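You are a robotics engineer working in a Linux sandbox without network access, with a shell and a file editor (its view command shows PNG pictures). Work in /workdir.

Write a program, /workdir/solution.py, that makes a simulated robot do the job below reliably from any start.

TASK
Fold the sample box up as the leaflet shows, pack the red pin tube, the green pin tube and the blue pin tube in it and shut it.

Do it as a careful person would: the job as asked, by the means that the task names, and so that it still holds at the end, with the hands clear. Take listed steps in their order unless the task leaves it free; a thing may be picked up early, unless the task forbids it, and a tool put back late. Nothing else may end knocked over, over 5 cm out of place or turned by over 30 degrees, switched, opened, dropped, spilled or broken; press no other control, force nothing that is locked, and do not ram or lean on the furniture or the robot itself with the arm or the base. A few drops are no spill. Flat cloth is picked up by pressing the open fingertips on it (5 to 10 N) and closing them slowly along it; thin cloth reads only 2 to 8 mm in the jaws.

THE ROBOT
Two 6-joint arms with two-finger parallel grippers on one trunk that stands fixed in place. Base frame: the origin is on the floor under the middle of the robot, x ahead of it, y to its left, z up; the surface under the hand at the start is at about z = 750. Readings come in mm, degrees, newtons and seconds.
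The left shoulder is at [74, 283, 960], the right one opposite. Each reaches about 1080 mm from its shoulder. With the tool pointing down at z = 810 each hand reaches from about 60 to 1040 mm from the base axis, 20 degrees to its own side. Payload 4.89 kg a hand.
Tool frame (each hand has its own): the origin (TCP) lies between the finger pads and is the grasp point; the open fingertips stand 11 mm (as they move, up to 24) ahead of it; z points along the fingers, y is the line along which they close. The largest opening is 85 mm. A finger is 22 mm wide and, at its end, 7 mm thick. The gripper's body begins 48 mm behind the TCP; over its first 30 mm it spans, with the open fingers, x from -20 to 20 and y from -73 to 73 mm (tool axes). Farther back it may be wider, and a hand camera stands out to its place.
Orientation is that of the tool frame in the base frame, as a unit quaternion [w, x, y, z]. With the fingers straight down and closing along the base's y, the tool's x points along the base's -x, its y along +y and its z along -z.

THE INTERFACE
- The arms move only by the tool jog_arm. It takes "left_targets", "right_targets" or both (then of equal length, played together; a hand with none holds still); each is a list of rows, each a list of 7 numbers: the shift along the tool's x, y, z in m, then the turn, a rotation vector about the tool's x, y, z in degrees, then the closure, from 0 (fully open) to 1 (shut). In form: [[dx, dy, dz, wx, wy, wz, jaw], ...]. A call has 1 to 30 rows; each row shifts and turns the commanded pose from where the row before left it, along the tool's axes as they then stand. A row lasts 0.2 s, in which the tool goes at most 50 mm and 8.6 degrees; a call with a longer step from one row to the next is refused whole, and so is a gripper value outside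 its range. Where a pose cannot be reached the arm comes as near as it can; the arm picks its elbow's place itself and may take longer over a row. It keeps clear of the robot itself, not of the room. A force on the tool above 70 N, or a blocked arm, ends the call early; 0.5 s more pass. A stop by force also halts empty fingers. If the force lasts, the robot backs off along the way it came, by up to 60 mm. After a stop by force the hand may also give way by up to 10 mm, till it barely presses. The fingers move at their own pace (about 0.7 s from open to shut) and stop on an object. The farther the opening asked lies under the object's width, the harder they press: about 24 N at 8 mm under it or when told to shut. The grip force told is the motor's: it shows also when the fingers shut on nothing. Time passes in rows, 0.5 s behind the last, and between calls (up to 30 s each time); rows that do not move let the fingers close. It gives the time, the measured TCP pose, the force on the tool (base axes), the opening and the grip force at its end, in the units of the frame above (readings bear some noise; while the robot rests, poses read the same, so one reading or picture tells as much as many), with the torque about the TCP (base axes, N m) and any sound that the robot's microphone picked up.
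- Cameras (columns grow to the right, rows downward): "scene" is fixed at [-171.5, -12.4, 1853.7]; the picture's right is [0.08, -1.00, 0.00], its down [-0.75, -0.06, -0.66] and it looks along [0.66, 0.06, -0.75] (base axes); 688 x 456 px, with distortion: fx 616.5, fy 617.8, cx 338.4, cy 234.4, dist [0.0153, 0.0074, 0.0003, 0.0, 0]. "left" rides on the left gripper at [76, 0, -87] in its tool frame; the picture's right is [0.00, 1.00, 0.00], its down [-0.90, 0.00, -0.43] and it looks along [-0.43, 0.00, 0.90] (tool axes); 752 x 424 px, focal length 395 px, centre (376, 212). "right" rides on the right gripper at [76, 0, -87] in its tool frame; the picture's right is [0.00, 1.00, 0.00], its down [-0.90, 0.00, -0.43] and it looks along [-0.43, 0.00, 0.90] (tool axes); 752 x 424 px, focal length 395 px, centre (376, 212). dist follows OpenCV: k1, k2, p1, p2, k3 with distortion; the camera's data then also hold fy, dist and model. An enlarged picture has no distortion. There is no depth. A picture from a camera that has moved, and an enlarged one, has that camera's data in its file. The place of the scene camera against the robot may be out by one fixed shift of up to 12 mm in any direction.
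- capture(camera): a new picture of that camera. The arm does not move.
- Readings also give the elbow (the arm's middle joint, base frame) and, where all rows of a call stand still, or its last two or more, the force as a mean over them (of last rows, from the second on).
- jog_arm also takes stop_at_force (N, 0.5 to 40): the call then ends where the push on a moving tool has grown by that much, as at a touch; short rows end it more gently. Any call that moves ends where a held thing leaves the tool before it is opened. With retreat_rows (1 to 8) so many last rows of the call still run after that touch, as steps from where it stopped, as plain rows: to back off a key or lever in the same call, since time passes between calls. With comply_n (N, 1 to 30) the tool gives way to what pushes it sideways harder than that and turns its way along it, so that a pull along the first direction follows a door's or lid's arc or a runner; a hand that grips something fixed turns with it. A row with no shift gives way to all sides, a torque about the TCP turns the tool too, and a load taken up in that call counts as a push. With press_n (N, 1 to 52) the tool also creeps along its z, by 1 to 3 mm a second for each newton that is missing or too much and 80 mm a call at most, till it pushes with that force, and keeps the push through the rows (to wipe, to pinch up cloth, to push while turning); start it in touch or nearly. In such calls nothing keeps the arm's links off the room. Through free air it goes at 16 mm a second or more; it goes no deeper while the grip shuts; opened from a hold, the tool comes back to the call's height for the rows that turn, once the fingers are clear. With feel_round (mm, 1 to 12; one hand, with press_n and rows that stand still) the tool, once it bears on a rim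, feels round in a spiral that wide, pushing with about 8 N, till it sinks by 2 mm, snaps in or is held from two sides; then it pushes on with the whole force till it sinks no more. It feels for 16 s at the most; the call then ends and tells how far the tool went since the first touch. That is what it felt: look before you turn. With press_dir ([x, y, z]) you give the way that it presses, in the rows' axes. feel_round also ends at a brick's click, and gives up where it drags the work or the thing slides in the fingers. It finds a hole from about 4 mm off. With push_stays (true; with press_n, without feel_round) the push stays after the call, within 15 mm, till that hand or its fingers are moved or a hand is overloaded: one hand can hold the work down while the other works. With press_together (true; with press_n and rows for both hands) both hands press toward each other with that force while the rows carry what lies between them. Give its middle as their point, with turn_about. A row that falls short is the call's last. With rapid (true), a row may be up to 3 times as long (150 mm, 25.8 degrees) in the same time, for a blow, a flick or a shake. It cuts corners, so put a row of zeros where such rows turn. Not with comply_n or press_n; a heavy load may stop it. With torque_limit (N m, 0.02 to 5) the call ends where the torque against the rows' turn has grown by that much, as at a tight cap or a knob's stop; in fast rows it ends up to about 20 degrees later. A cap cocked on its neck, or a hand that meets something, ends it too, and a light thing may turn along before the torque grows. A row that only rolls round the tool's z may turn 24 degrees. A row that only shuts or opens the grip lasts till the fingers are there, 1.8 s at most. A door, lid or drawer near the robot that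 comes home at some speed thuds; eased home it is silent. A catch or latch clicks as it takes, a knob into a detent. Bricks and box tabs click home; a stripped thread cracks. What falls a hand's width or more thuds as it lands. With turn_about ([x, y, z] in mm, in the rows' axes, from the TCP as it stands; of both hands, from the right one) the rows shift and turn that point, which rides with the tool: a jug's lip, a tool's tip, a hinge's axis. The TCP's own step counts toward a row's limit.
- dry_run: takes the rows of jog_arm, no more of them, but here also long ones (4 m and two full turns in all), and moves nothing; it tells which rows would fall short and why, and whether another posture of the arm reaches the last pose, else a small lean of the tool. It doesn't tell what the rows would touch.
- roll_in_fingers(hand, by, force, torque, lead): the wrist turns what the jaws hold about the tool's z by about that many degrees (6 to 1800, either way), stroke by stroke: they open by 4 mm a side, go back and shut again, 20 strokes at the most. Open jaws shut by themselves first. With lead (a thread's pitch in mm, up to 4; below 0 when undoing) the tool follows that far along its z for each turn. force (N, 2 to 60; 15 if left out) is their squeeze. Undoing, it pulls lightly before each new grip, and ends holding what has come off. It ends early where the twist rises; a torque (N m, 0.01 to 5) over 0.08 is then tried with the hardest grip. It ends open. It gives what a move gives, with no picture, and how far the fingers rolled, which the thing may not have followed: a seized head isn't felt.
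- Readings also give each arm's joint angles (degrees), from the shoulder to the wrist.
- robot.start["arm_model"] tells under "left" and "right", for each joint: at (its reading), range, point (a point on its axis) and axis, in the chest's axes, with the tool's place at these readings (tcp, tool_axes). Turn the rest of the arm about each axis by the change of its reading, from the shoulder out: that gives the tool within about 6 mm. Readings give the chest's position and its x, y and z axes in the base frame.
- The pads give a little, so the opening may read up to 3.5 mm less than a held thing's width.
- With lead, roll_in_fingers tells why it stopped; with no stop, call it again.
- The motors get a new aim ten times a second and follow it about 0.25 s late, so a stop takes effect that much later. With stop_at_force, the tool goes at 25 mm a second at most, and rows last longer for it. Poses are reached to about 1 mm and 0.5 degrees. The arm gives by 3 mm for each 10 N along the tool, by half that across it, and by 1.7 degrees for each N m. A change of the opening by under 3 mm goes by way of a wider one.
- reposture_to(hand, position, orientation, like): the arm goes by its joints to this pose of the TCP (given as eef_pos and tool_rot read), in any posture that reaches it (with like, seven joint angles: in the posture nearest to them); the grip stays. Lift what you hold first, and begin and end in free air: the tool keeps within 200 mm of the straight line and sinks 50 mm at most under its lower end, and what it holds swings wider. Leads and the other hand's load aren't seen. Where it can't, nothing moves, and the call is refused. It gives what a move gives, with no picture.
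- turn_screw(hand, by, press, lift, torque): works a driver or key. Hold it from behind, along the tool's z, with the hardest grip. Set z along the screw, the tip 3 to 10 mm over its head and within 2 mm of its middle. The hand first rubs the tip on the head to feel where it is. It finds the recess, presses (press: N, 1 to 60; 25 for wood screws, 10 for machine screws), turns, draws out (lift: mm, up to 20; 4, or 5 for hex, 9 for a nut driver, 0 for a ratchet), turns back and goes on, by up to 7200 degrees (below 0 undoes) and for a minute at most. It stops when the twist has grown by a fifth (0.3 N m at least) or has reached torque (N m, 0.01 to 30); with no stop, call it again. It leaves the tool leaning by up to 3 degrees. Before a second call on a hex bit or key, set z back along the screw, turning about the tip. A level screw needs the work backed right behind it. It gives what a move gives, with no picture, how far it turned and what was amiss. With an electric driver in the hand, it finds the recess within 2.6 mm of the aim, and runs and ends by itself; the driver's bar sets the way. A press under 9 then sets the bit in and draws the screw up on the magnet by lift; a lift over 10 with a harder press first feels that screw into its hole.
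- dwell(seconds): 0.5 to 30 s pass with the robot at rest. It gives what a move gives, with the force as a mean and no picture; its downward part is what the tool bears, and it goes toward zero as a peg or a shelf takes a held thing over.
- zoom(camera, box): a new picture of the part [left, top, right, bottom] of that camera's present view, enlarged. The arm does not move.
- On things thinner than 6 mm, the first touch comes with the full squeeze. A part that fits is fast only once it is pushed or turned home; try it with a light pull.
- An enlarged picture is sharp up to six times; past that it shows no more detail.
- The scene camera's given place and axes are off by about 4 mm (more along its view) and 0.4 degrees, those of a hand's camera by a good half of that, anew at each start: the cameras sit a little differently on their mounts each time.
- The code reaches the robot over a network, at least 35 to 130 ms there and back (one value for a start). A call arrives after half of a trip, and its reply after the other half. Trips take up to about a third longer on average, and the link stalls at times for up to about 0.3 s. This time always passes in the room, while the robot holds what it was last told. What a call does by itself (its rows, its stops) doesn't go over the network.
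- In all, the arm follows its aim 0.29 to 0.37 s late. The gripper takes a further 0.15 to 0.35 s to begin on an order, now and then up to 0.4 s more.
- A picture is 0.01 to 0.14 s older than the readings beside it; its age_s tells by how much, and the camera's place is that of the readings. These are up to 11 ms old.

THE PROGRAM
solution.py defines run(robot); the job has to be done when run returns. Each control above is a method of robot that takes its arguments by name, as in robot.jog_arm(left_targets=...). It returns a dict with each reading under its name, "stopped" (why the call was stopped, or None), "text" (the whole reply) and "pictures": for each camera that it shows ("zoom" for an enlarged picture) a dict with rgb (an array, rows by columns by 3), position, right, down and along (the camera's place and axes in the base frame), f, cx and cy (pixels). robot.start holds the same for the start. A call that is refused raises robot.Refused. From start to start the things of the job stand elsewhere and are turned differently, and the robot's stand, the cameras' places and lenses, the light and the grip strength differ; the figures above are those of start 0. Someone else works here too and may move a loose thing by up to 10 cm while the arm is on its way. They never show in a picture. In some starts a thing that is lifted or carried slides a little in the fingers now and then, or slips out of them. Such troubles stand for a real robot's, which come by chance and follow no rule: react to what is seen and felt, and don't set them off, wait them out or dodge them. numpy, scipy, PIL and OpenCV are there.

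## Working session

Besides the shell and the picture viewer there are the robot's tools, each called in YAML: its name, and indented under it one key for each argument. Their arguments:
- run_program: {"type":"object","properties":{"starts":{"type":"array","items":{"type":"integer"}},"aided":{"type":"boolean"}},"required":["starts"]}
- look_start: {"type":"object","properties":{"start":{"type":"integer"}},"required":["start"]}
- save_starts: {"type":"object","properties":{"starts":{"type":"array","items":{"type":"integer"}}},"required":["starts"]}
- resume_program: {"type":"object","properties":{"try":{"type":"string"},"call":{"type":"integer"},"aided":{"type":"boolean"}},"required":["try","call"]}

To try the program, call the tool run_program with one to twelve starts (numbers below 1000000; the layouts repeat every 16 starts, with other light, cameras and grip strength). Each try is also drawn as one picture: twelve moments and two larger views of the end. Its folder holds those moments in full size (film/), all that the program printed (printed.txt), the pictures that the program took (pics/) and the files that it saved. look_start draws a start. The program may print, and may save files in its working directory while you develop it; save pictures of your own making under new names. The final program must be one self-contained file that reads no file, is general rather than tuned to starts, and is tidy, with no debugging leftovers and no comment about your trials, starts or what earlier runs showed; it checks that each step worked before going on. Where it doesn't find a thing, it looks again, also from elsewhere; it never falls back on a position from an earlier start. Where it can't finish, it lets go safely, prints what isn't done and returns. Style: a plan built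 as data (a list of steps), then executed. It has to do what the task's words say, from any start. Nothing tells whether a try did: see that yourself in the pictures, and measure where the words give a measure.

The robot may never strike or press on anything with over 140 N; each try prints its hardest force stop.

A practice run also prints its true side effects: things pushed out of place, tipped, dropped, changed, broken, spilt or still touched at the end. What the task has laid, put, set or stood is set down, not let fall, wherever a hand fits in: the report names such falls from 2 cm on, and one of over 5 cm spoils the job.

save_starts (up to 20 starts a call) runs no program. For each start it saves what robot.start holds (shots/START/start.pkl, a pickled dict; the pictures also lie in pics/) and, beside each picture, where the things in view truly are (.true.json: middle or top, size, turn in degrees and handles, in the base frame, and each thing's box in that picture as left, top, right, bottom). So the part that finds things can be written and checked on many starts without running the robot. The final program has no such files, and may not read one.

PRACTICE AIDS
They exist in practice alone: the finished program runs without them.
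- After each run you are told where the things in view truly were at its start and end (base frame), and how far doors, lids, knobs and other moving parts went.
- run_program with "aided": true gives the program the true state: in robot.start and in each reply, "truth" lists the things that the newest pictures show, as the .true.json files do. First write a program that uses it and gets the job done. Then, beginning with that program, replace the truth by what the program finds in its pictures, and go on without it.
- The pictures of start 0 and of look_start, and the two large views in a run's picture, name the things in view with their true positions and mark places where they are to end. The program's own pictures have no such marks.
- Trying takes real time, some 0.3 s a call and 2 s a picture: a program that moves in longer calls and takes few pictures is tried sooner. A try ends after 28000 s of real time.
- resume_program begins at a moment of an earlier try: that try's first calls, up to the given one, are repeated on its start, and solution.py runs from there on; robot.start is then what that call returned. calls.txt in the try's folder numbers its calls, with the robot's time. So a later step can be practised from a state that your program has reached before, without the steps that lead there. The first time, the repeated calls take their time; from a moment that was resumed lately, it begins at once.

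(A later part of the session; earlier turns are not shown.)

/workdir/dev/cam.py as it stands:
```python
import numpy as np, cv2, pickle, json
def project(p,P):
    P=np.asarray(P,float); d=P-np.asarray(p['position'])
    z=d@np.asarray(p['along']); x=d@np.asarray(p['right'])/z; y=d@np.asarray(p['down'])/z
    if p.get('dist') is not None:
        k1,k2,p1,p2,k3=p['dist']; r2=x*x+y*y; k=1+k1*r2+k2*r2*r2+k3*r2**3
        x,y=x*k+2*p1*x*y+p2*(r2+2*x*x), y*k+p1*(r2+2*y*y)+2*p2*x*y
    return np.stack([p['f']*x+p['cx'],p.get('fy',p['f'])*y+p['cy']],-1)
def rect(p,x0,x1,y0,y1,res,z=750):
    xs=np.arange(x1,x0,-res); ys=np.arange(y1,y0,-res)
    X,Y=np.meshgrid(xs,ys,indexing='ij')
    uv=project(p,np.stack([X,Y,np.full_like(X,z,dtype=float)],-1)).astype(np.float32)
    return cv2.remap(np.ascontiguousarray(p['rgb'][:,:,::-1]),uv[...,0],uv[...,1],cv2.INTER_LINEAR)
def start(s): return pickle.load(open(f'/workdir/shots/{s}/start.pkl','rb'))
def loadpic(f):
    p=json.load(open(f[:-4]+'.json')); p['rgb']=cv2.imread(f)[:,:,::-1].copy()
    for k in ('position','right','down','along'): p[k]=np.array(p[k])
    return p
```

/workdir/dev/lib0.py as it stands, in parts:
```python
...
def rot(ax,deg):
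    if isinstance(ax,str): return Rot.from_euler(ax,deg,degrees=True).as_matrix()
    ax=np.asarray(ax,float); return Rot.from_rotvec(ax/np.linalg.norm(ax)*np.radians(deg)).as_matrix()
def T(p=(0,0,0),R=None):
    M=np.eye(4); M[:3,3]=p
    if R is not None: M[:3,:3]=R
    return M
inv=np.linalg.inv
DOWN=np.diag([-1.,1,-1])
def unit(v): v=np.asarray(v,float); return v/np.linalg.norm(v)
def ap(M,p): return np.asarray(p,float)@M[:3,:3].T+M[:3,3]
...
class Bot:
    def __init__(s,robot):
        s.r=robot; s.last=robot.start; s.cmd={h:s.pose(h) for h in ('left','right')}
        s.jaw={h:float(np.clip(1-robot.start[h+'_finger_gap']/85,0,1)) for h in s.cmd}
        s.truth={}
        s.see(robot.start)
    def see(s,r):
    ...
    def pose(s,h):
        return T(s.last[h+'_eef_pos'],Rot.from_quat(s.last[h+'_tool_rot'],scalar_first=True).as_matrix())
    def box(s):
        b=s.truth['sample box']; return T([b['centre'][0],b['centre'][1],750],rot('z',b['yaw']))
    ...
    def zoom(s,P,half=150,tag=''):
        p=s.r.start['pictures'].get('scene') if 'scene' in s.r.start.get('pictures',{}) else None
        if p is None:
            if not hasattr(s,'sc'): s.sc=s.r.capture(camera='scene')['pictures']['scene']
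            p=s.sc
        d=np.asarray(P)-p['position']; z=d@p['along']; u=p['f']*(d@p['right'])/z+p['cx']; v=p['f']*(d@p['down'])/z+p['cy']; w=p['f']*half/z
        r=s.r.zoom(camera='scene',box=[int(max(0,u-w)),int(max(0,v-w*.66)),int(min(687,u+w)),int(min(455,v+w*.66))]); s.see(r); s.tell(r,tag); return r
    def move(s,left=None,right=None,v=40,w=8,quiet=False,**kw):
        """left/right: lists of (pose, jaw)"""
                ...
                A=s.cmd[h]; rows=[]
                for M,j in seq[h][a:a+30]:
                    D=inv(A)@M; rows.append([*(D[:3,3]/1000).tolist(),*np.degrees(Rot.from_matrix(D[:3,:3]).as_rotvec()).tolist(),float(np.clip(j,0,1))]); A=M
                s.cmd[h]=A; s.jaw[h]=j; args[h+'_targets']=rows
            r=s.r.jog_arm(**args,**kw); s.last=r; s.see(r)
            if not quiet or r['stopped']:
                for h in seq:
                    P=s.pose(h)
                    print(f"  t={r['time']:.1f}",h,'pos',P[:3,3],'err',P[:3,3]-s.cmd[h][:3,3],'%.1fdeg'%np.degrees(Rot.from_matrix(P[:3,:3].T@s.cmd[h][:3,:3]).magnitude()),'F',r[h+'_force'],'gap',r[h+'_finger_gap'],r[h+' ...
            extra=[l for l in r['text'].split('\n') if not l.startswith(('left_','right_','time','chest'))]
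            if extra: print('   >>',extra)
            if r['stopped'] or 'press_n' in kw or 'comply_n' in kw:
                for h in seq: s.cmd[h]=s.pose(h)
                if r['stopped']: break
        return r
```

View /workdir/dev/v.png

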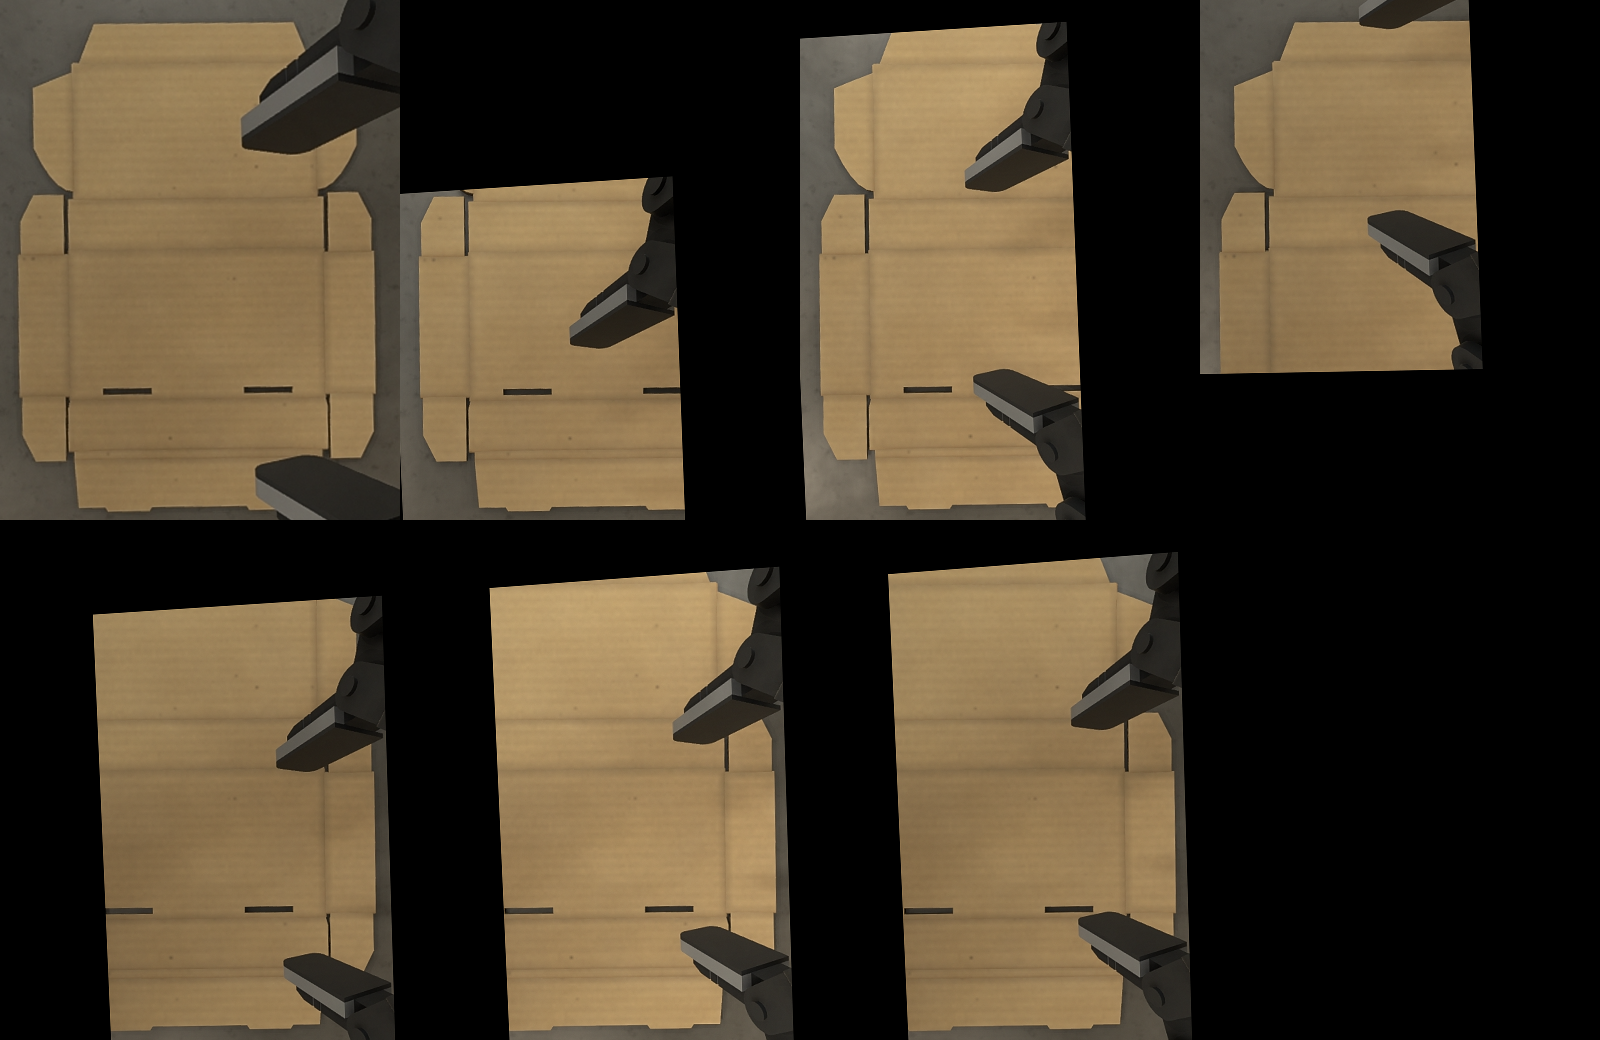

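View /workdir/dev/w.png

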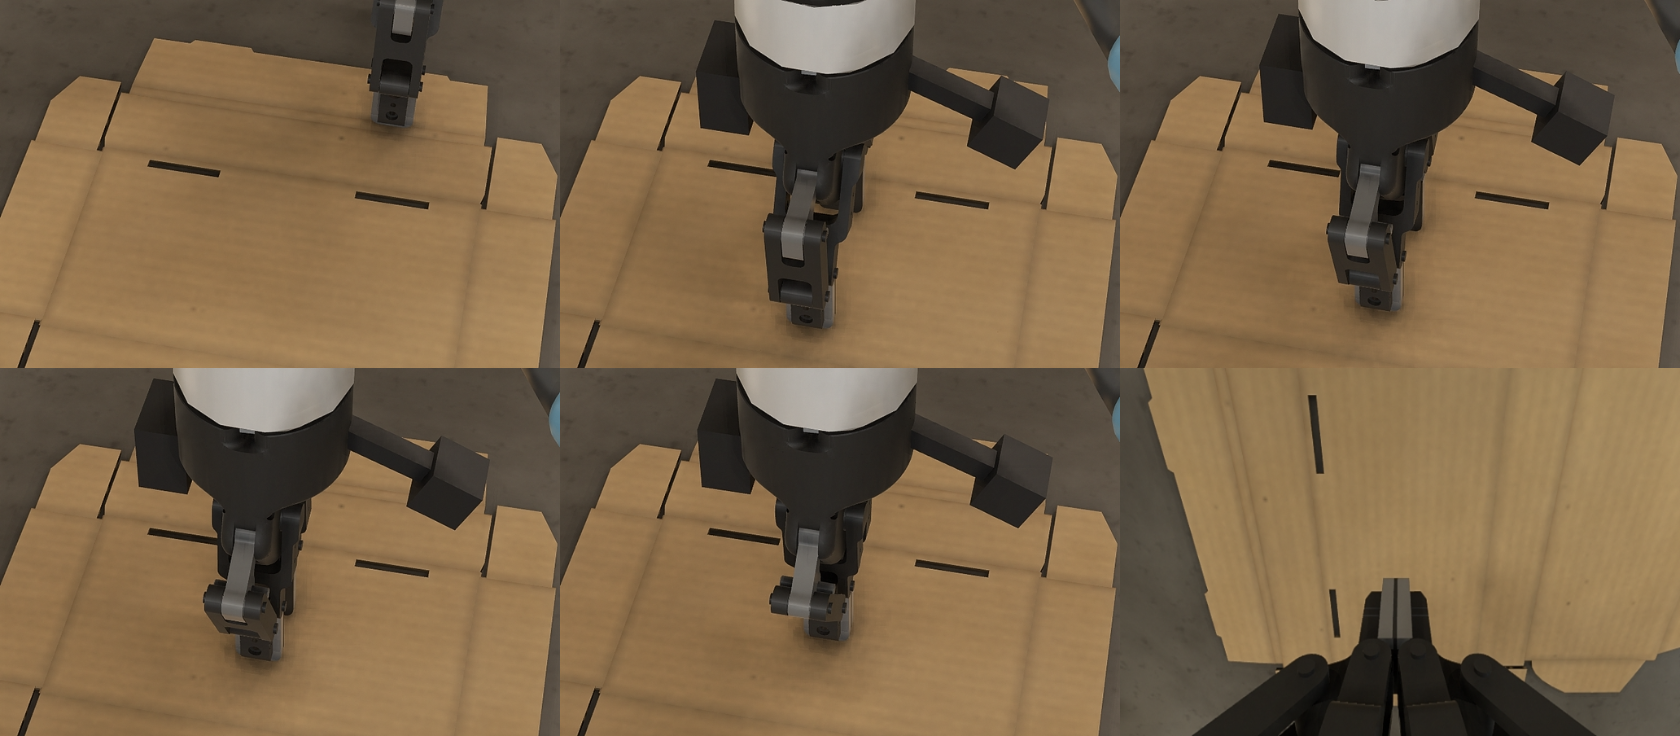

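```bash
cd /workdir; cat > dev/kin.py <<'E'
SIDE={'left':1,'right':-1}
def ik(h,M):
    """joints (deg) in the start posture family, or None; also points."""
    s=SIDE[h]; z=M[:3,2]; W=M[:3,3]-242.0*z
    d=W[:2]-[60,420*s]; r=np.hypot(*d)
    if r<130: return None
    phi=np.arctan2(d[1],d[0])+s*np.arcsin(134.0/r)
    u=np.array([np.cos(phi),np.sin(phi),0]); n=np.array([-u[1],u[0],0])
    a=np.cross(z,n); na=np.linalg.norm(a)
    if na<1e-3: return None
    a/=na
    P=W-100*a; px=(P[:2]-[60,420*s])@u[:2]; pz=P[2]-960
    L=np.hypot(px,pz); c=(L*L-425.**2-392.**2)/(2*425*392)
    q4=np.arccos(np.clip(c,-1,1))
    q2=np.arctan2(px,pz)-np.arctan2(392*np.sin(q4),425+392*np.cos(q4))
    pitch=np.arctan2(-a[2],a@u)
    q5=q2+q4-pitch
    q6=np.arccos(np.clip(-s*z@n,-1,1))
    q7=np.arctan2(a@M[:3,1],-a@M[:3,0])*-s
    return np.degrees([-s*phi,q2,0,q4,q5,q6,q7]),L
E
python3 - <<'E'
exec(open('/workdir/dev/lib0.py').read()); exec(open('/workdir/dev/kin.py').read())
o=pickle.load(open('/workdir/runs/003_start9/top.pkl','rb'))
print(o[0].keys())
for s in (0,3,5):
  r=pickle.load(open(f'/workdir/shots/{s}/start.pkl','rb'))
  for h in SIDE:
    print(ik(h,T(r[h+'_eef_pos'],Rot.from_quat(r[h+'_tool_rot'],scalar_first=True).as_matrix())), r[h+'_joint angles'])
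E
python3 - <<'E'
import re
p='/workdir/dev/lib0.py'; s=open(p).read()
s=s.replace("""if not l.startswith(('left_','right_','time','chest'))]""","""if not l.startswith(('left_','right_','time','chest','stopped in')) and 'joints allow' not in l]""")
s=s.replace("""r['stopped'] or '')""","""(r['stopped'] or '')[:75])
                    if s.showq: print('     q',r[h+'_joint angles'],ik(h,P))""")
s=s.replace("s.truth={}\n","s.truth={}; s.showq=False\n")
open(p,'w').write(s)
E
cat > dev/e2.py <<'E'
def run(robot):
    b=Bot(robot); B=b.box(); b.showq=True
    P=np.array([555,0,750.])
    for ax,angs in (('x',(0,5,12,25,40,52,-25)),('y',(5,12,25,40,52,-25))):
        for a in angs:
            R=rot('z',-41 if ax=='x' else 49)@DOWN@rot(ax,a)
            M=T(P,R)@T([0,0,-24])
            b.move(right=[(T([0,0,30])@b.cmd['right'],1),(T([0,0,40])@M,1),T([0,0,18])@M,T([0,0,16])@M],quiet=True)
            b.move(right=[T([0,0,-5])@M],v=2,stop_at_force=2.5,quiet=True)
            b.move(right=[T([0,0,-1.5])@b.cmd['right']]*3)
            Q=b.pose('right'); print('##',ax,a,ap(Q,[0,0,24])[2]-750,Q[2,:3])
            b.showq=a in(25,-25,12,52)
    # look at the right fingers with the left camera
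    Rl=rot('z',-90)@DOWN@rot('y',-50)
    L=T([560,170,960],Rl)
    cam=ap(L,[76,0,-87]); al=Rl@np.array([-.43,0,.9]); C=cam+300*al
    out=[]
    b.move(right=[T([0,0,60])@b.cmd['right']])
    for yaw,j in ((0,1),(90,1),(90,0),(90,.5)):
        b.move(left=[L]*5,right=[(T(C+[0,0,-10],rot('z',yaw)@DOWN),j)]*5)
        out.append((b.pose('right'),robot.capture(camera='left')['pictures']['left'],robot.zoom(camera='left',box=[256,150,496,285])['pictures']['zoom']))
    pickle.dump(out,open('fing.pkl','wb'))
E
cat dev/lib0.py dev/kin.py dev/e2.py > solution.py
```

```text
dict_keys(['stopped', 'text', 'taken', 'truth', 'pictures'])
(array([-5.83, 17.14,  0.  , 79.67, 96.8 , 90.  , -5.83]), np.float64(627.7430419896143)) [-5.8, 17.1, 0.0, 79.7, 96.8, 90.0, -5.8]
(array([  7.51,   5.42,   0.  ,  99.91, 105.33,  90.  ,   7.51]), np.float64(526.2559361378256)) [7.5, 5.4, 0.0, 99.9, 105.3, 90.0, 7.5]
(array([-14.87,   6.42,   0.  ,  92.58,  99.  ,  90.  , -14.87]), np.float64(565.0680224195958)) [-14.9, 6.4, 0.0, 92.6, 99.0, 90.0, -14.9]
(array([18.58, 18.92,  0.  , 80.  , 98.93, 90.  , 18.58]), np.float64(626.2036764018171)) [18.6, 18.9, 0.0, 80.0, 99.0, 90.0, 18.6]
(array([ -3.53,   3.78,   0.  , 110.13, 113.91,  90.  ,  -3.53]), np.float64(468.63065007805466)) [-3.5, 3.8, 0.0, 110.1, 113.9, 90.0, -3.5]
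(array([ 14.21,  10.69,   0.  ,  89.74, 100.42,  90.  ,  14.21]), np.float64(579.4965756582986)) [14.2, 10.7, 0.0, 89.8, 100.5, 90.0, 14.2]
```

run_program:
  starts: [9]
  aided: true

```text
start 9: the program ran to its end; ended at 93 s after 52 calls; force stops 0; side effects: none; picture: runs/004_start9/film.png
truly, at the start (base frame, mm): sample box middle [759.0, 125.0, 751.0], turned -41.0 degrees; red pin tube middle [641.0, -198.0, 760.0], turned 42.0 degrees; sample box inside top [760.0, 126.0, 753.0], turned -41.0 degrees; green pin tube middle [420.0, 26.0, 760.0], turned -129.0 degrees; blue pin tube middle [544.0, -150.0, 760.0], turned -153.0 degrees; sample box left front ear middle [622.0, 141.0, 751.0], turned to 0.0 degrees (shut 90.0, open 0.0); sample box left side middle [671.0, 200.0, 751.0], turned to 0.0 degrees (shut 90.0, open 0.0); sample box left back ear middle [720.0, 257.0, 751.0], turned to 0.0 degrees (shut 90.0, open 0.0); sample box wall top middle [696.0, 50.0, 751.0], turned to -0.0 degrees (shut 90.0, open 0.0); sample box inner wall middle [681.0, 33.0, 751.0], turned to 0.0 degrees (shut 90.0, open 0.0); sample box front wall middle [710.0, 67.0, 751.0], turned to -0.0 degrees (shut 90.0, open 0.0); sample box left lid wing middle [776.0, 306.0, 751.0], turned to 0.0 degrees (shut 90.0, open 0.0); sample box back wall middle [809.0, 182.0, 751.0], turned to -0.0 degrees (shut 90.0, open 0.0); sample box lid middle [854.0, 236.0, 751.0], turned to -0.0 degrees (shut 90.0, open 0.0); sample box right front ear middle [797.0, -9.0, 751.0], turned to 0.0 degrees (shut 90.0, open 0.0); sample box right side middle [847.0, 50.0, 751.0], turned to 0.0 degrees (shut 90.0, open 0.0)
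truly, at the end (base frame, mm): sample box middle [759.0, 125.0, 751.0], turned -41.0 degrees; red pin tube middle [641.0, -198.0, 760.0], turned 42.0 degrees; sample box inside top [760.0, 126.0, 753.0], turned -41.0 degrees; green pin tube middle [420.0, 26.0, 760.0], turned -129.0 degrees; blue pin tube middle [544.0, -150.0, 760.0], turned -153.0 degrees; sample box inner wall middle [681.0, 33.0, 751.0], turned to 0.0 degrees (shut 90.0, open 0.0); sample box wall top middle [696.0, 50.0, 751.0], turned to -0.0 degrees (shut 90.0, open 0.0); sample box left front ear middle [622.0, 141.0, 751.0], turned to 0.0 degrees (shut 90.0, open 0.0); sample box front wall middle [710.0, 67.0, 751.0], turned to -0.0 degrees (shut 90.0, open 0.0); sample box left side middle [671.0, 200.0, 751.0], turned to 0.0 degrees (shut 90.0, open 0.0); sample box right front ear middle [797.0, -9.0, 751.0], turned to 0.0 degrees (shut 90.0, open 0.0); sample box left back ear middle [720.0, 257.0, 751.0], turned to 0.0 degrees (shut 90.0, open 0.0); sample box right side middle [847.0, 50.0, 751.0], turned to 0.0 degrees (shut 90.0, open 0.0); sample box back wall middle [809.0, 182.0, 751.0], turned to -0.0 degrees (shut 90.0, open 0.0); sample box left lid wing middle [776.0, 306.0, 751.0], turned to 0.0 degrees (shut 90.0, open 0.0); sample box lid middle [854.0, 236.0, 751.0], turned to -0.0 degrees (shut 90.0, open 0.0)
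truly, parts that move: sample box left front ear turns from 90 (shut) to 0 (open) degrees: 0 at the start, 0 to 0 on the way, 0 at the end; sample box left side turns from 90 (shut) to 0 (open) degrees: 0 at the start, 0 to 0 on the way, 0 at the end; sample box left back ear turns from 90 (shut) to 0 (open) degrees: 0 at the start, 0 to 0 on the way, 0 at the end; sample box wall top turns from 90 (shut) to 0 (open) degrees: -0 at the start, -0 to -0 on the way, -0 at the end; sample box inner wall turns from 90 (shut) to 0 (open) degrees: 0 at the start, 0 to 0 on the way, 0 at the end; sample box front wall turns from 90 (shut) to 0 (open) degrees: -0 at the start, -0 to -0 on the way, -0 at the end; sample box left lid wing turns from 90 (shut) to 0 (open) degrees: 0 at the start, 0 to 0 on the way, 0 at the end; sample box back wall turns from 90 (shut) to 0 (open) degrees: -0 at the start, -0 to -0 on the way, -0 at the end
.9, -1.2, 2.3] gap 0.0 25.8 
     q [24.4, 35.9, 0.0, 116.6, 175.4, 80.2, -22.9] (array([ 24.46,  35.86,   0.  , 116.58, 175.38,  80.27, -22.81]), np.float64(430.3663511550864))
## y -25 4.51695765085492 [-0.42 -0.01 -0.91]
  t=79.4 right pos [548.6  -6.4 837.5] err [0.1 0.1 2.8] 0.0deg F [0.2, 0.0, 0.1] gap 0.0 25.6 
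     q [24.3, 28.1, 0.0, 115.8, 166.8, 80.2, -23.0] (array([ 24.33,  28.05,   0.  , 115.82, 166.68,  80.1 , -22.92]), np.float64(434.9322209326533))
  t=83.6 left pos [559.1 170.6 960.2] err [-0.9  0.6  0.2] 0.2deg F [0.5, -0.7, -1.2] gap 85.1 0.1 
     q [-8.2, 10.9, 0.0, 117.8, 119.2, 40.6, -102.4] (array([  -8.17,   10.87,    0.  ,  117.91,  119.35,   40.57, -102.34]), np.float64(422.276290646255))
  t=83.6 right pos [560.7  -4.6 873.7] err [ 0.7  -0.35  0.73] 0.2deg F [0.1, 0.1, 0.4] gap 0.0 25.9 
     q [27.8, 29.4, 0.0, 93.8, 123.1, 90.0, 27.7] (array([ 27.83,  29.42,   0.  ,  93.73, 123.1 ,  90.1 ,  27.72]), np.float64(559.0931992590073))
  t=87.7 left pos [558.9 170.6 960.2] err [-1.1  0.6  0.2] 0.2deg F [0.1, -0.2, -0.2] gap 85.1 0.2 
     q [-8.2, 10.9, 0.0, 117.9, 119.2, 40.6, -102.4] (array([  -8.18,   10.84,    0.  ,  117.94,  119.35,   40.57, -102.35]), np.float64(422.09201031742674))
  t=87.7 right pos [560.4  -4.5 873. ] err [ 0.4  -0.25  0.03] 0.1deg F [0.2, -0.9, -0.5] gap 0.0 26.2 
     q [27.8, 29.4, 0.0, 93.8, 123.3, 90.0, -62.3] (array([ 27.81,  29.43,   0.  ,  93.87, 123.29,  90.  , -62.27]), np.float64(558.4057004773409))
  t=90.4 left pos [558.9 170.6 960.2] err [-1.1  0.6  0.2] 0.2deg F [0.0, 0.4, -0.2] gap 85.1 0.0 
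     q [-8.2, 10.9, 0.0, 117.9, 119.2, 40.6, -102.4] (array([  -8.18,   10.84,    0.  ,  117.94,  119.35,   40.57, -102.35]), np.float64(422.09201031742674))
  t=90.4 right pos [560.4  -4.5 873. ] err [ 0.4  -0.25  0.03] 0.1deg F [0.6, 0.0, -0.9] gap 85.3 0.1 
     q [27.8, 29.4, 0.0, 93.8, 123.3, 90.0, -62.3] (array([ 27.81,  29.43,   0.  ,  93.87, 123.29,  90.  , -62.27]), np.float64(558.4057004773409))
  t=93.0 left pos [558.9 170.6 960.2] err [-1.1  0.6  0.2] 0.2deg F [0.0, 0.5, -0.8] gap 85.1 0.0 
     q [-8.2, 10.9, 0.0, 117.9, 119.2, 40.6, -102.4] (array([  -8.18,   10.84,    0.  ,  117.94,  119.35,   40.57, -102.35]), np.float64(422.09201031742674))
  t=93.0 right pos [560.4  -4.5 873. ] err [ 0.4  -0.25  0.03] 0.1deg F [0.3, 0.3, -0.3] gap 42.5 0.0 
     q [27.8, 29.4, 0.0, 93.8, 123.3, 90.0, -62.3] (array([ 27.81,  29.43,   0.  ,  93.87, 123.29,  90.  , -62.27]), np.float64(558.4057004773409))
```

```bash
cd /workdir; grep -E "##|>>" runs/004_start9/printed.txt | cut -c1-170; cd dev; python3 -c "
from cam import *
o=pickle.load(open('../runs/004_start9/fing.pkl','rb'))
ims=[]
for k,(M,p,z) in enumerate(o):
  for pic,rng,res in ((p,(-110,110,-150,40),0.5),(z,(-55,55,-60,35),0.25)):
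    U,V=np.meshgrid(np.arange(rng[0],rng[1],res),np.arange(rng[2],rng[3],res))
    c=np.linalg.inv(M)@np.r_[p['position'],1]
    L=np.stack([U,0*U+np.sign(c[1])*3,V],-1) if k==0 else np.stack([0*U+np.sign(c[0])*9,U,V],-1)
    uv=project(pic,L@M[:3,:3].T+M[:3,3]).astype(np.float32)
    im=cv2.remap(np.ascontiguousarray(pic['rgb'][:,:,::-1]),uv[...,0],uv[...,1],cv2.INTER_CUBIC)
    im=(255*(im/255.)**0.55).astype(np.uint8)
    st=20 if res==.5 else 10
    for u in range(-100,101,st):
      for v in range(-140,41,st): cv2.circle(im,(int((u-rng[0])/res),int((v-rng[2])/res)),1,(0,0,255) if u==0 or v==0 else (0,255,255),-1)
    ims.append(im)
cv2.imwrite('v.png',np.vstack([np.hstack(ims[0::2]),np.hstack(ims[1::2])]))
"
```

```text
## x 0 -0.2999999999999545 [ 0.  0. -1.]
## x 5 0.19144209606781715 [-0.   -0.09 -1.  ]
## x 12 0.6953837261974058 [ 0.   -0.2  -0.98]
## x 25 1.650038920783686 [ 0.   -0.43 -0.9 ]
## x 40 2.885652205229121 [-0.   -0.64 -0.77]
## x 52 4.49249300134079 [ 0.   -0.79 -0.61]
## x -25 1.7224884776951512 [ 0.    0.43 -0.9 ]
## y 5 0.7869245923159269 [ 0.09  0.   -1.  ]
## y 12 2.22540912661691 [ 0.21 -0.01 -0.98]
## y 25 4.452807965758211 [ 0.42 -0.   -0.91]
## y 40 6.930054171310985 [ 0.64  0.   -0.77]
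## y 52 8.448625080216175 [ 0.79 -0.   -0.61]
## y -25 4.51695765085492 [-0.42 -0.01 -0.91]
```

View /workdir/dev/v.png

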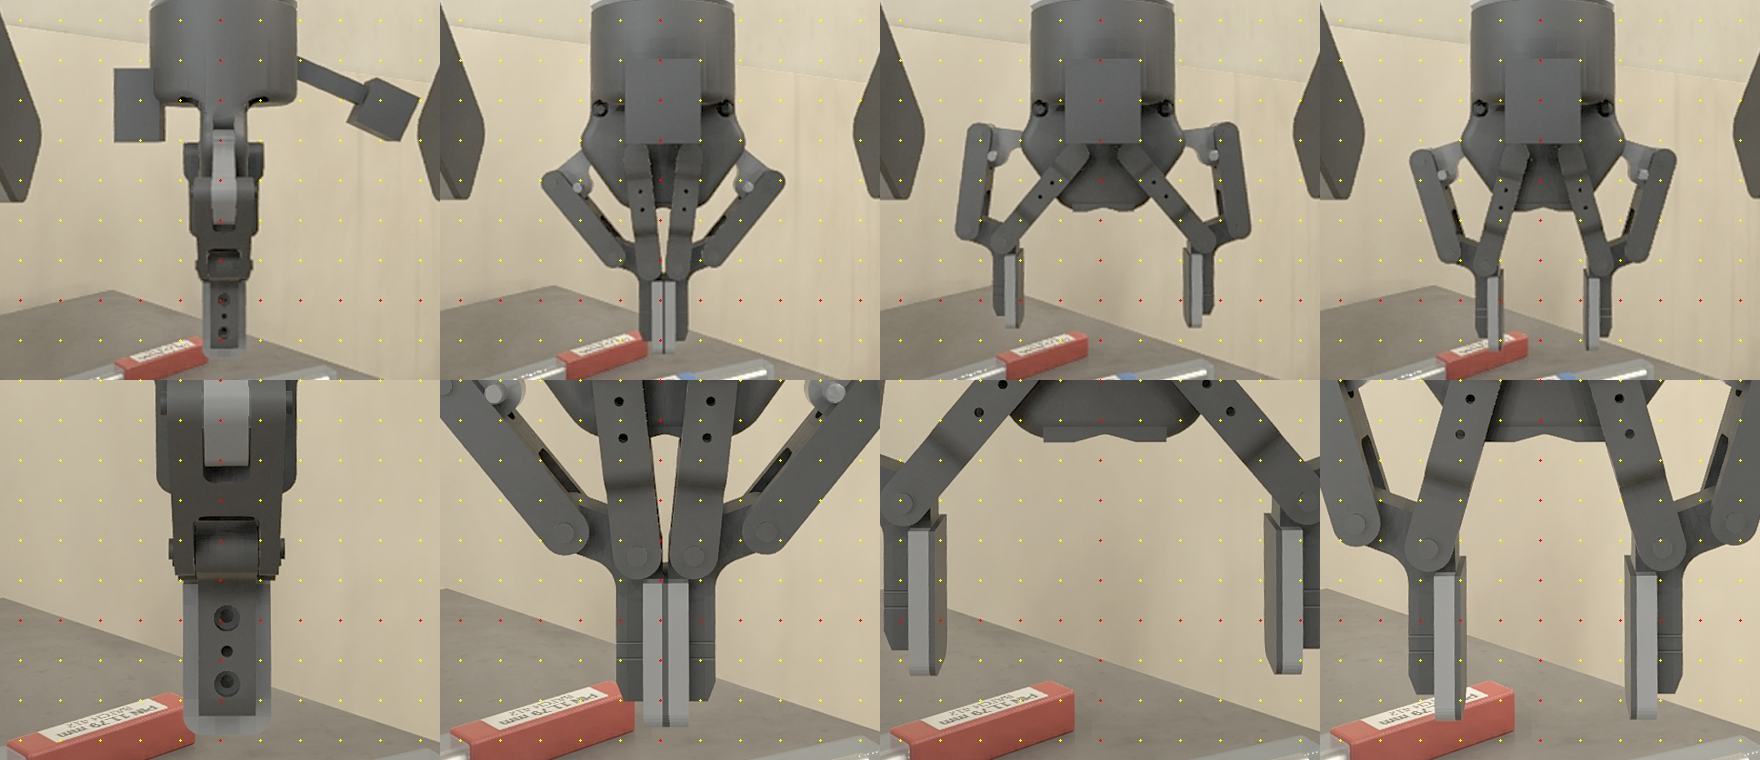

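```bash
cd /workdir; cat >> dev/kin.py <<'E'
def ext(gap): return 24.0-(57.1-np.sqrt(57.1**2-(gap/2-6)**2))
def frame(z,x):
    z=unit(z); x=unit(np.asarray(x,float)-z*(z@np.asarray(x,float))); return np.c_[x,np.cross(z,x),z]
def lean(az,tilt):
    """tool z when the hand's top leans toward azimuth az by tilt"""
    a,t=np.radians([az,tilt]); return -np.array([np.cos(a)*np.sin(t),np.sin(a)*np.sin(t),np.cos(t)])
def at(p,R,pt=(0,0,23.8)): return T(p,R)@T(-np.asarray(pt,float))
def J(gap): return 1-gap/85
import sys,io
class Quiet:
    def __enter__(s): s.o=sys.stdout; sys.stdout=open('log.txt','w')
    def __exit__(s,*a): sys.stdout.close(); sys.stdout=s.o
def run(robot):
    with Quiet(): main(robot)
E
cat > dev/e3.py <<'E'
def main(robot):
    b=Bot(robot); B=b.box()
    H=B@at([0,-10,3],frame(lean(-80,35),[0,1,0]))
    Rl=frame(lean(180,3),[-1,0,0])
    c=(-11,0,23.8)
    L=B@at([-140,0,1],Rl,c)
    print(ik('right',H),ik('left',L))
    up=lambda d:T([0,0,d])
    b.move(left=[(up(80)@L,1),up(10)@L,None,None],right=[(up(80)@H,1),up(10)@H,None,None])
    b.move(left=[L,None,None],right=[up(-6)@H,None,None],v=3)
    b.zoom(ap(B,[-60,0,30]),130)
    b.move(left=[B@at([-128,0,1],Rl,c)],v=1,stop_at_force=4)
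    p=ap(inv(B)@b.cmd['left'],c); print(p)
    r=-96.5-p[0]-1
    def arc(a,r,R=Rl): 
        a=np.radians(a); return B@at([-96.5-r*np.cos(a),0,1+r*np.sin(a)],R,c)
    b.move(left=[arc(0,r)]*3)
    for a0 in (0,15,30,45):
        b.move(left=[arc(a,r) for a in range(a0+3,a0+16,3)]+[None]*3)
        b.zoom(ap(B,[-60,0,30]),130)
E
cat dev/lib0.py dev/kin.py dev/e3.py > solution.py
cat > dev/show.py <<'E'
import sys,glob,cv2,numpy as np,os
d=sorted(glob.glob('/workdir/runs/*'))[-1]
args=sys.argv[1:]
if args and args[0].isdigit() and len(args[0])==3: d=glob.glob(f'/workdir/runs/{args.pop(0)}_*')[0]
print(d)
pat=args[0] if args else 'zoom'
fs=sorted(glob.glob(f'{d}/pics/*{pat}.png'))
if len(args)>1: fs=eval('np.array(fs)['+args[1]+']').tolist()
if fs:
    n=len(fs); c=1 if n==1 else 2 if n<=4 else 3 if n<=9 else 4; w={1:752,2:600,3:480,4:400}[c]
    ims=[]
    for f in fs:
        i=cv2.imread(f); i=cv2.resize((255*(i/255.)**0.75).astype(np.uint8),(w,int(w*.62)),interpolation=cv2.INTER_AREA); cv2.putText(i,os.path.basename(f)[:-4],(5,15),0,.5,(0,255,255),1); ims.append(i)
    while len(ims)%c: ims.append(ims[0]*0)
    cv2.imwrite('/workdir/dev/v.png',np.vstack([np.hstack(ims[i:i+c]) for i in range(0,len(ims),c)]))
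E
cat > dev/s <<'E'
#!/bin/bash
d=$(ls -d /workdir/runs/* | tail -1); cat $d/log.txt | cut -c1-220; python3 /workdir/dev/show.py "$@"
E
chmod +x dev/s
```

```text
(no output)
```

run_program:
  starts: [9]
  aided: true

```text
start 9: the program ran to its end; ended at 20 s after 13 calls; force stops 0; side effects: sample box is still touched; picture: runs/005_start9/film.png
truly, at the start (base frame, mm): sample box middle [759.0, 125.0, 751.0], turned -41.0 degrees; red pin tube middle [641.0, -198.0, 760.0], turned 42.0 degrees; sample box inside top [760.0, 126.0, 753.0], turned -41.0 degrees; green pin tube middle [420.0, 26.0, 760.0], turned -129.0 degrees; blue pin tube middle [544.0, -150.0, 760.0], turned -153.0 degrees; sample box left front ear middle [622.0, 141.0, 751.0], turned to 0.0 degrees (shut 90.0, open 0.0); sample box left side middle [671.0, 200.0, 751.0], turned to 0.0 degrees (shut 90.0, open 0.0); sample box left back ear middle [720.0, 257.0, 751.0], turned to 0.0 degrees (shut 90.0, open 0.0); sample box wall top middle [696.0, 50.0, 751.0], turned to -0.0 degrees (shut 90.0, open 0.0); sample box inner wall middle [681.0, 33.0, 751.0], turned to 0.0 degrees (shut 90.0, open 0.0); sample box front wall middle [710.0, 67.0, 751.0], turned to -0.0 degrees (shut 90.0, open 0.0); sample box left lid wing middle [776.0, 306.0, 751.0], turned to 0.0 degrees (shut 90.0, open 0.0); sample box back wall middle [809.0, 182.0, 751.0], turned to -0.0 degrees (shut 90.0, open 0.0); sample box lid middle [854.0, 236.0, 751.0], turned to -0.0 degrees (shut 90.0, open 0.0); sample box right front ear middle [797.0, -9.0, 751.0], turned to 0.0 degrees (shut 90.0, open 0.0); sample box right side middle [847.0, 50.0, 751.0], turned to 0.0 degrees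 (shut 90.0, open 0.0)
truly, at the end (base frame, mm): sample box middle [759.0, 125.0, 751.0], turned -41.0 degrees; red pin tube middle [641.0, -198.0, 760.0], turned 42.0 degrees; sample box inside top [761.0, 126.0, 753.0], turned -41.0 degrees; green pin tube middle [420.0, 26.0, 760.0], turned -129.0 degrees; blue pin tube middle [544.0, -150.0, 760.0], turned -153.0 degrees; sample box front wall middle [710.0, 67.0, 752.0], turned to 0.0 degrees (shut 90.0, open 0.0); sample box left side middle [672.0, 200.0, 752.0], turned to 0.0 degrees (shut 90.0, open 0.0); sample box wall top middle [696.0, 50.0, 752.0], turned to -0.0 degrees (shut 90.0, open 0.0); sample box left back ear middle [721.0, 257.0, 752.0], turned to 0.0 degrees (shut 90.0, open 0.0); sample box left front ear middle [622.0, 141.0, 752.0], turned to 0.0 degrees (shut 90.0, open 0.0); sample box inner wall middle [681.0, 34.0, 752.0], turned to -0.0 degrees (shut 90.0, open 0.0); sample box back wall middle [809.0, 182.0, 751.0], turned to 0.0 degrees (shut 90.0, open 0.0); sample box right side middle [847.0, 50.0, 752.0], turned to 0.0 degrees (shut 90.0, open 0.0); sample box right front ear middle [797.0, -8.0, 752.0], turned to 0.0 degrees (shut 90.0, open 0.0); sample box right back ear middle [896.0, 107.0, 752.0], turned to 0.0 degrees (shut 90.0, open 0.0); sample box left lid wing middle [776.0, 306.0, 752.0], turned to -0.0 degrees (shut 90.0, open 0.0)
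truly, parts that move: sample box left front ear turns from 90 (shut) to 0 (open) degrees: 0 at the start, 0 to 0 on the way, 0 at the end; sample box left side turns from 90 (shut) to 0 (open) degrees: 0 at the start, 0 to 0 on the way, 0 at the end; sample box left back ear turns from 90 (shut) to 0 (open) degrees: 0 at the start, 0 to 0 on the way, 0 at the end; sample box wall top turns from 90 (shut) to 0 (open) degrees: -0 at the start, -0 to -0 on the way, -0 at the end; sample box inner wall turns from 90 (shut) to 0 (open) degrees: 0 at the start, 0 to 0 on the way, -0 at the end; sample box front wall turns from 90 (shut) to 0 (open) degrees: -0 at the start, -0 to -0 on the way, 0 at the end; sample box left lid wing turns from 90 (shut) to 0 (open) degrees: 0 at the start, 0 to 0 on the way, -0 at the end; sample box back wall turns from 90 (shut) to 0 (open) degrees: -0 at the start, -0 to -0 on the way, 0 at the end
```

```bash
cd /workdir; dev/s
```

```text
(array([ 23.04,  56.66,   0.  ,  77.31, 163.52,  70.32, 161.43]), np.float64(638.3265602872622)) (array([  5.2 ,  34.01,   0.  , 106.08, 142.53,  88.25, -35.76]), np.float64(491.9188677428777))
  t=5.0 left pos [644.9 226.2 783.5] err [ 0.79  1.33 -0.69] 0.3deg F [0.9, -0.6, 1.0] gap 0.0 26.0 
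  t=5.0 right pos [744.6 106.1 783.7] err [-0.81  0.35  1.2 ] 0.3deg F [0.4, -0.7, -0.6] gap 0.0 25.4 
  t=7.3 left pos [643.2 224.3 774.5] err [-0.91 -0.57  0.31] 0.2deg F [-0.3, 0.6, -0.7] gap 0.0 25.9 
  t=7.3 right pos [744.3 105.8 777.9] err [-1.11  0.05 11.4 ] 0.9deg F [-5.1, -4.2, 19.2] gap 0.0 21.8 
 |  | [([759.0, 125.0, 751.0], -41.0, 0)]
  t=8.8 left pos [644.6 223.7 774.5] err [-8.57  6.7   0.31] 0.4deg F [2.0, 0.3, 2.2] gap 0.0 26.2 stopped in row 4 (left hand): the force on the tool changed by as much as w
[-138.77   -0.57    1.36]
  t=10.2 left pos [646.2 223.6 774.6] err [0.4  0.19 0.41] 0.4deg F [0.4, -0.3, -0.4] gap 0.0 26.0 
  t=12.6 left pos [647.8 223.  784.1] err [ 0.94  0.52 -0.77] 0.4deg F [1.3, 0.9, -0.1] gap 0.0 25.2 
 |  | [([759.0, 125.0, 751.0], -41.0, 0)]
  t=15.0 left pos [650.7 220.1 795. ] err [0.73 0.32 0.17] 0.4deg F [0.2, 0.0, 0.2] gap 0.0 26.6 
 |  | [([759.0, 125.0, 751.0], -41.0, 0)]
  t=17.4 left pos [655.8 215.  802.6] err [ 0.88 -0.48 -0.77] 0.4deg F [-0.1, -0.1, -0.5] gap 0.0 25.6 
 |  | [([759.0, 125.0, 751.0], -41.0, 0)]
  t=19.9 left pos [662.  209.9 809.1] err [ 0.63  0.03 -0.83] 0.4deg F [-0.3, 0.8, -0.3] gap 0.0 25.2 
 |  | [([759.0, 125.0, 751.0], -41.0, 0)]
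/workdir/runs/005_start9
```

View /workdir/dev/v.png

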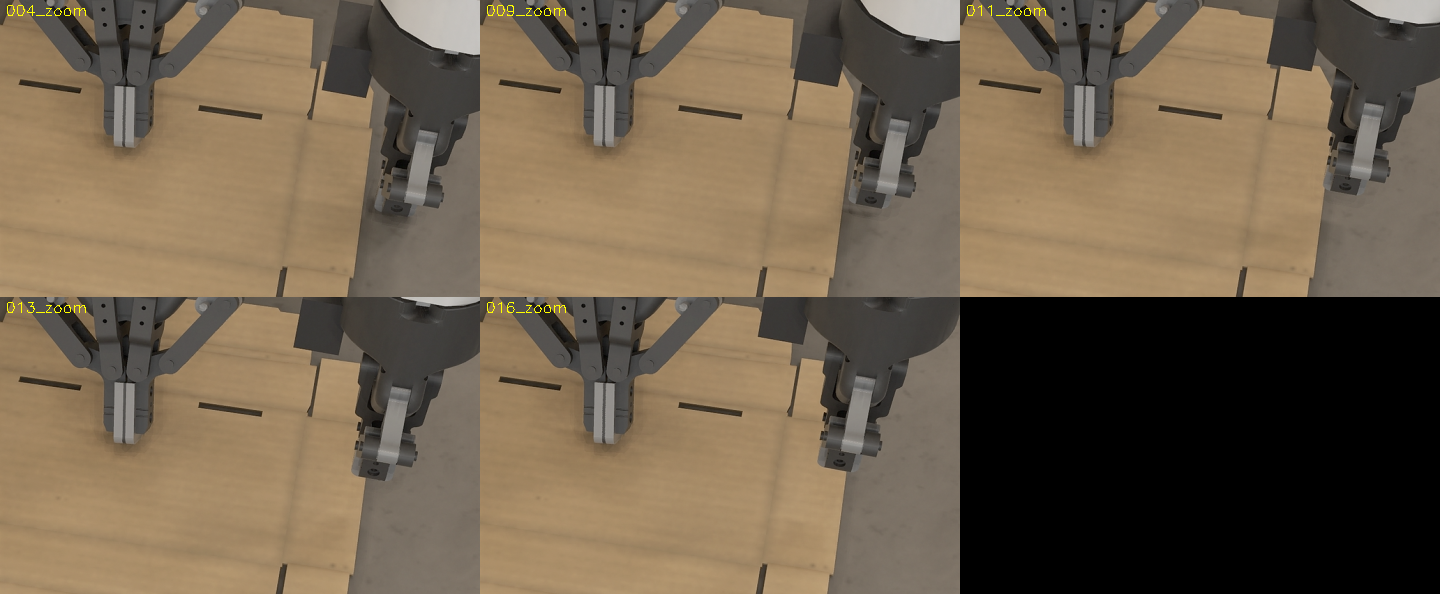

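```bash
cd /workdir; cat > dev/e3.py <<'E'
def main(robot):
    b=Bot(robot); B=b.box()
    H=B@at([30,-10,8],frame(lean(-80,35),[0,1,0]))
    Rl=frame(lean(180,-2),[-1,0,0])
    c=(-11,0,23.8)
    L=B@at([-140,0,0.3],Rl,c)
    up=lambda d:T([0,0,d])
    b.move(left=[(up(80)@L,1),up(10)@L,None,None],right=[(up(80)@H,1),up(10)@H,None,None],quiet=True)
    b.move(left=[L,None,None],right=[up(-6)@H,None,None],v=3)
    b.move(left=[B@at([-128,0,0.3],Rl,c)],v=1,stop_at_force=6)
    p=ap(inv(B)@b.cmd['left'],c); print(p)
    r=-96.5-p[0]-1.5
    def arc(a,r,R=Rl): 
        a=np.radians(a); return B@at([-96.5-r*np.cos(a),0,0.3+r*np.sin(a)],R,c)
    b.move(left=[arc(0,r)]*3)
    for a0 in (0,15,30,45):
        b.move(left=[arc(a,r) for a in range(a0+3,a0+16,3)]+[None]*3)
        b.zoom(ap(B,[-60,0,30]),130)
    for a in (75,90):
        b.move(left=[arc(a,30)]+[None]*4,v=5)
        b.zoom(ap(B,[-60,0,30]),130)
    b.move(left=[B@at([-140,0,25],Rl,c)]+[None]*3,v=10)
    b.zoom(ap(B,[-60,0,30]),130,'released')
    robot.dwell(seconds=20)
    b.zoom(ap(B,[-60,0,30]),130,'20s')
E
cat dev/lib0.py dev/kin.py dev/e3.py > solution.py
```

```text
(no output)
```

run_program:
  starts: [9]
  aided: true

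```text
start 9: the program ran to its end; ended at 48 s after 20 calls; force stops 0; side effects: sample box is still touched; picture: runs/006_start9/film.png
truly, at the start (base frame, mm): sample box middle [759.0, 125.0, 751.0], turned -41.0 degrees; red pin tube middle [641.0, -198.0, 760.0], turned 42.0 degrees; sample box inside top [760.0, 126.0, 753.0], turned -41.0 degrees; green pin tube middle [420.0, 26.0, 760.0], turned -129.0 degrees; blue pin tube middle [544.0, -150.0, 760.0], turned -153.0 degrees; sample box left front ear middle [622.0, 141.0, 751.0], turned to 0.0 degrees (shut 90.0, open 0.0); sample box left side middle [671.0, 200.0, 751.0], turned to 0.0 degrees (shut 90.0, open 0.0); sample box left back ear middle [720.0, 257.0, 751.0], turned to 0.0 degrees (shut 90.0, open 0.0); sample box wall top middle [696.0, 50.0, 751.0], turned to -0.0 degrees (shut 90.0, open 0.0); sample box inner wall middle [681.0, 33.0, 751.0], turned to 0.0 degrees (shut 90.0, open 0.0); sample box front wall middle [710.0, 67.0, 751.0], turned to -0.0 degrees (shut 90.0, open 0.0); sample box left lid wing middle [776.0, 306.0, 751.0], turned to 0.0 degrees (shut 90.0, open 0.0); sample box back wall middle [809.0, 182.0, 751.0], turned to -0.0 degrees (shut 90.0, open 0.0); sample box lid middle [854.0, 236.0, 751.0], turned to -0.0 degrees (shut 90.0, open 0.0); sample box right front ear middle [797.0, -9.0, 751.0], turned to 0.0 degrees (shut 90.0, open 0.0); sample box right side middle [847.0, 50.0, 751.0], turned to 0.0 degrees (shut 90.0, open 0.0)
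truly, at the end (base frame, mm): sample box middle [761.0, 124.0, 751.0], turned -41.0 degrees; red pin tube middle [641.0, -198.0, 760.0], turned 42.0 degrees; sample box inside top [762.0, 126.0, 753.0], turned -41.0 degrees; green pin tube middle [420.0, 26.0, 760.0], turned -129.0 degrees; blue pin tube middle [544.0, -150.0, 760.0], turned -153.0 degrees; sample box left side middle [673.0, 200.0, 752.0], turned to 1.3 degrees (shut 90.0, open 0.0); sample box front wall middle [711.0, 67.0, 751.0], turned to 0.0 degrees (shut 90.0, open 0.0); sample box wall top middle [696.0, 50.0, 752.0], turned to -0.0 degrees (shut 90.0, open 0.0); sample box right side middle [848.0, 49.0, 752.0], turned to 0.0 degrees (shut 90.0, open 0.0); sample box left back ear middle [723.0, 257.0, 752.0], turned to 0.0 degrees (shut 90.0, open 0.0); sample box left front ear middle [623.0, 142.0, 752.0], turned to 0.0 degrees (shut 90.0, open 0.0); sample box right front ear middle [798.0, -9.0, 752.0], turned to 0.0 degrees (shut 90.0, open 0.0); sample box inner wall middle [682.0, 34.0, 752.0], turned to -0.0 degrees (shut 90.0, open 0.0); sample box back wall middle [810.0, 182.0, 751.0], turned to 0.0 degrees (shut 90.0, open 0.0); sample box right back ear middle [897.0, 106.0, 752.0], turned to 0.0 degrees (shut 90.0, open 0.0); sample box left lid wing middle [778.0, 306.0, 752.0], turned to -0.0 degrees (shut 90.0, open 0.0)
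truly, parts that move: sample box left front ear turns from 90 (shut) to 0 (open) degrees: 0 at the start, 0 to 0 on the way, 0 at the end; sample box left side turns from 90 (shut) to 0 (open) degrees: 0 at the start, 0 to 1.4 on the way, 1.3 at the end; sample box left back ear turns from 90 (shut) to 0 (open) degrees: 0 at the start, 0 to 0 on the way, 0 at the end; sample box wall top turns from 90 (shut) to 0 (open) degrees: -0 at the start, -0 to -0 on the way, -0 at the end; sample box inner wall turns from 90 (shut) to 0 (open) degrees: 0 at the start, 0 to 0 on the way, -0 at the end; sample box front wall turns from 90 (shut) to 0 (open) degrees: -0 at the start, -0 to -0 on the way, 0 at the end; sample box left lid wing turns from 90 (shut) to 0 (open) degrees: 0 at the start, 0 to 0 on the way, -0 at the end; sample box back wall turns from 90 (shut) to 0 (open) degrees: -0 at the start, -0 to -0 on the way, 0 at the end
```

```bash
cd /workdir; dev/s
```

```text
  t=7.3 left pos [644.9 222.8 774.2] err [-0.77 -0.72 -0.27] 0.1deg F [-0.2, 0.6, -0.6] gap 0.0 25.9 
  t=7.3 right pos [767.3  86.3 778.1] err [-0.75  0.23  6.6 ] 0.4deg F [-2.8, -2.7, 12.4] gap 0.0 21.8 
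  t=9.8 left pos [650.  219.2 774.3] err [-4.73  3.56 -0.17] 0.1deg F [0.3, -0.1, 0.0] gap 0.0 25.5 stopped in row 9 (left hand): the force on the tool changed by as much as w
[-133.88   -0.39    0.14]
  t=11.1 left pos [651.6 219.4 774.4] err [ 0.18  0.88 -0.07] 0.2deg F [-1.4, 1.5, 0.7] gap 0.0 21.9 
  t=13.5 left pos [652.8 218.6 783. ] err [ 0.46  0.88 -0.76] 0.1deg F [0.1, 0.2, 0.8] gap 0.0 25.8 
 | left side 1 | [([761.0, 124.0, 751.0], -41.0, 0)]
  t=15.9 left pos [656.  215.5 792.4] err [ 0.95  0.14 -0.01] 0.1deg F [-1.0, 0.3, -0.2] gap 0.0 25.6 
 | left side 1 | [([761.0, 124.0, 751.0], -41.0, 0)]
  t=18.4 left pos [659.4 211.2 799.3] err [ 0.05 -0.42 -0.54] 0.1deg F [-0.1, -0.1, -0.5] gap 0.0 25.6 
 | left side 1 | [([761.0, 124.0, 751.0], -41.0, 0)]
  t=20.8 left pos [665.5 206.9 805.2] err [ 0.54  0.15 -0.35] 0.1deg F [-0.3, 0.8, -0.3] gap 0.0 25.2 
 | left side 1 | [([761.0, 124.0, 751.0], -41.0, 0)]
  t=23.1 left pos [673.2 201.  802.9] err [ 0.56  0.93 -0.55] 0.1deg F [-0.6, -0.3, -0.1] gap 0.0 25.4 
 | left side 1 | [([761.0, 124.0, 751.0], -41.0, 0)]
  t=25.1 left pos [678.  196.  804.7] err [-0.5   1.02  0.23] 0.1deg F [0.1, -0.3, 0.6] gap 0.0 26.1 
 | left side 1 | [([761.0, 124.0, 751.0], -41.0, 0)]
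  t=27.5 left pos [646.  224.1 798.9] err [ 0.33  0.58 -0.27] 0.1deg F [-0.6, -0.7, -0.4] gap 0.0 25.6 
released | left side 1 | [([761.0, 124.0, 751.0], -41.0, 0)]
20s | left side 1 | [([761.0, 124.0, 751.0], -41.0, 0)]
/workdir/runs/006_start9
```

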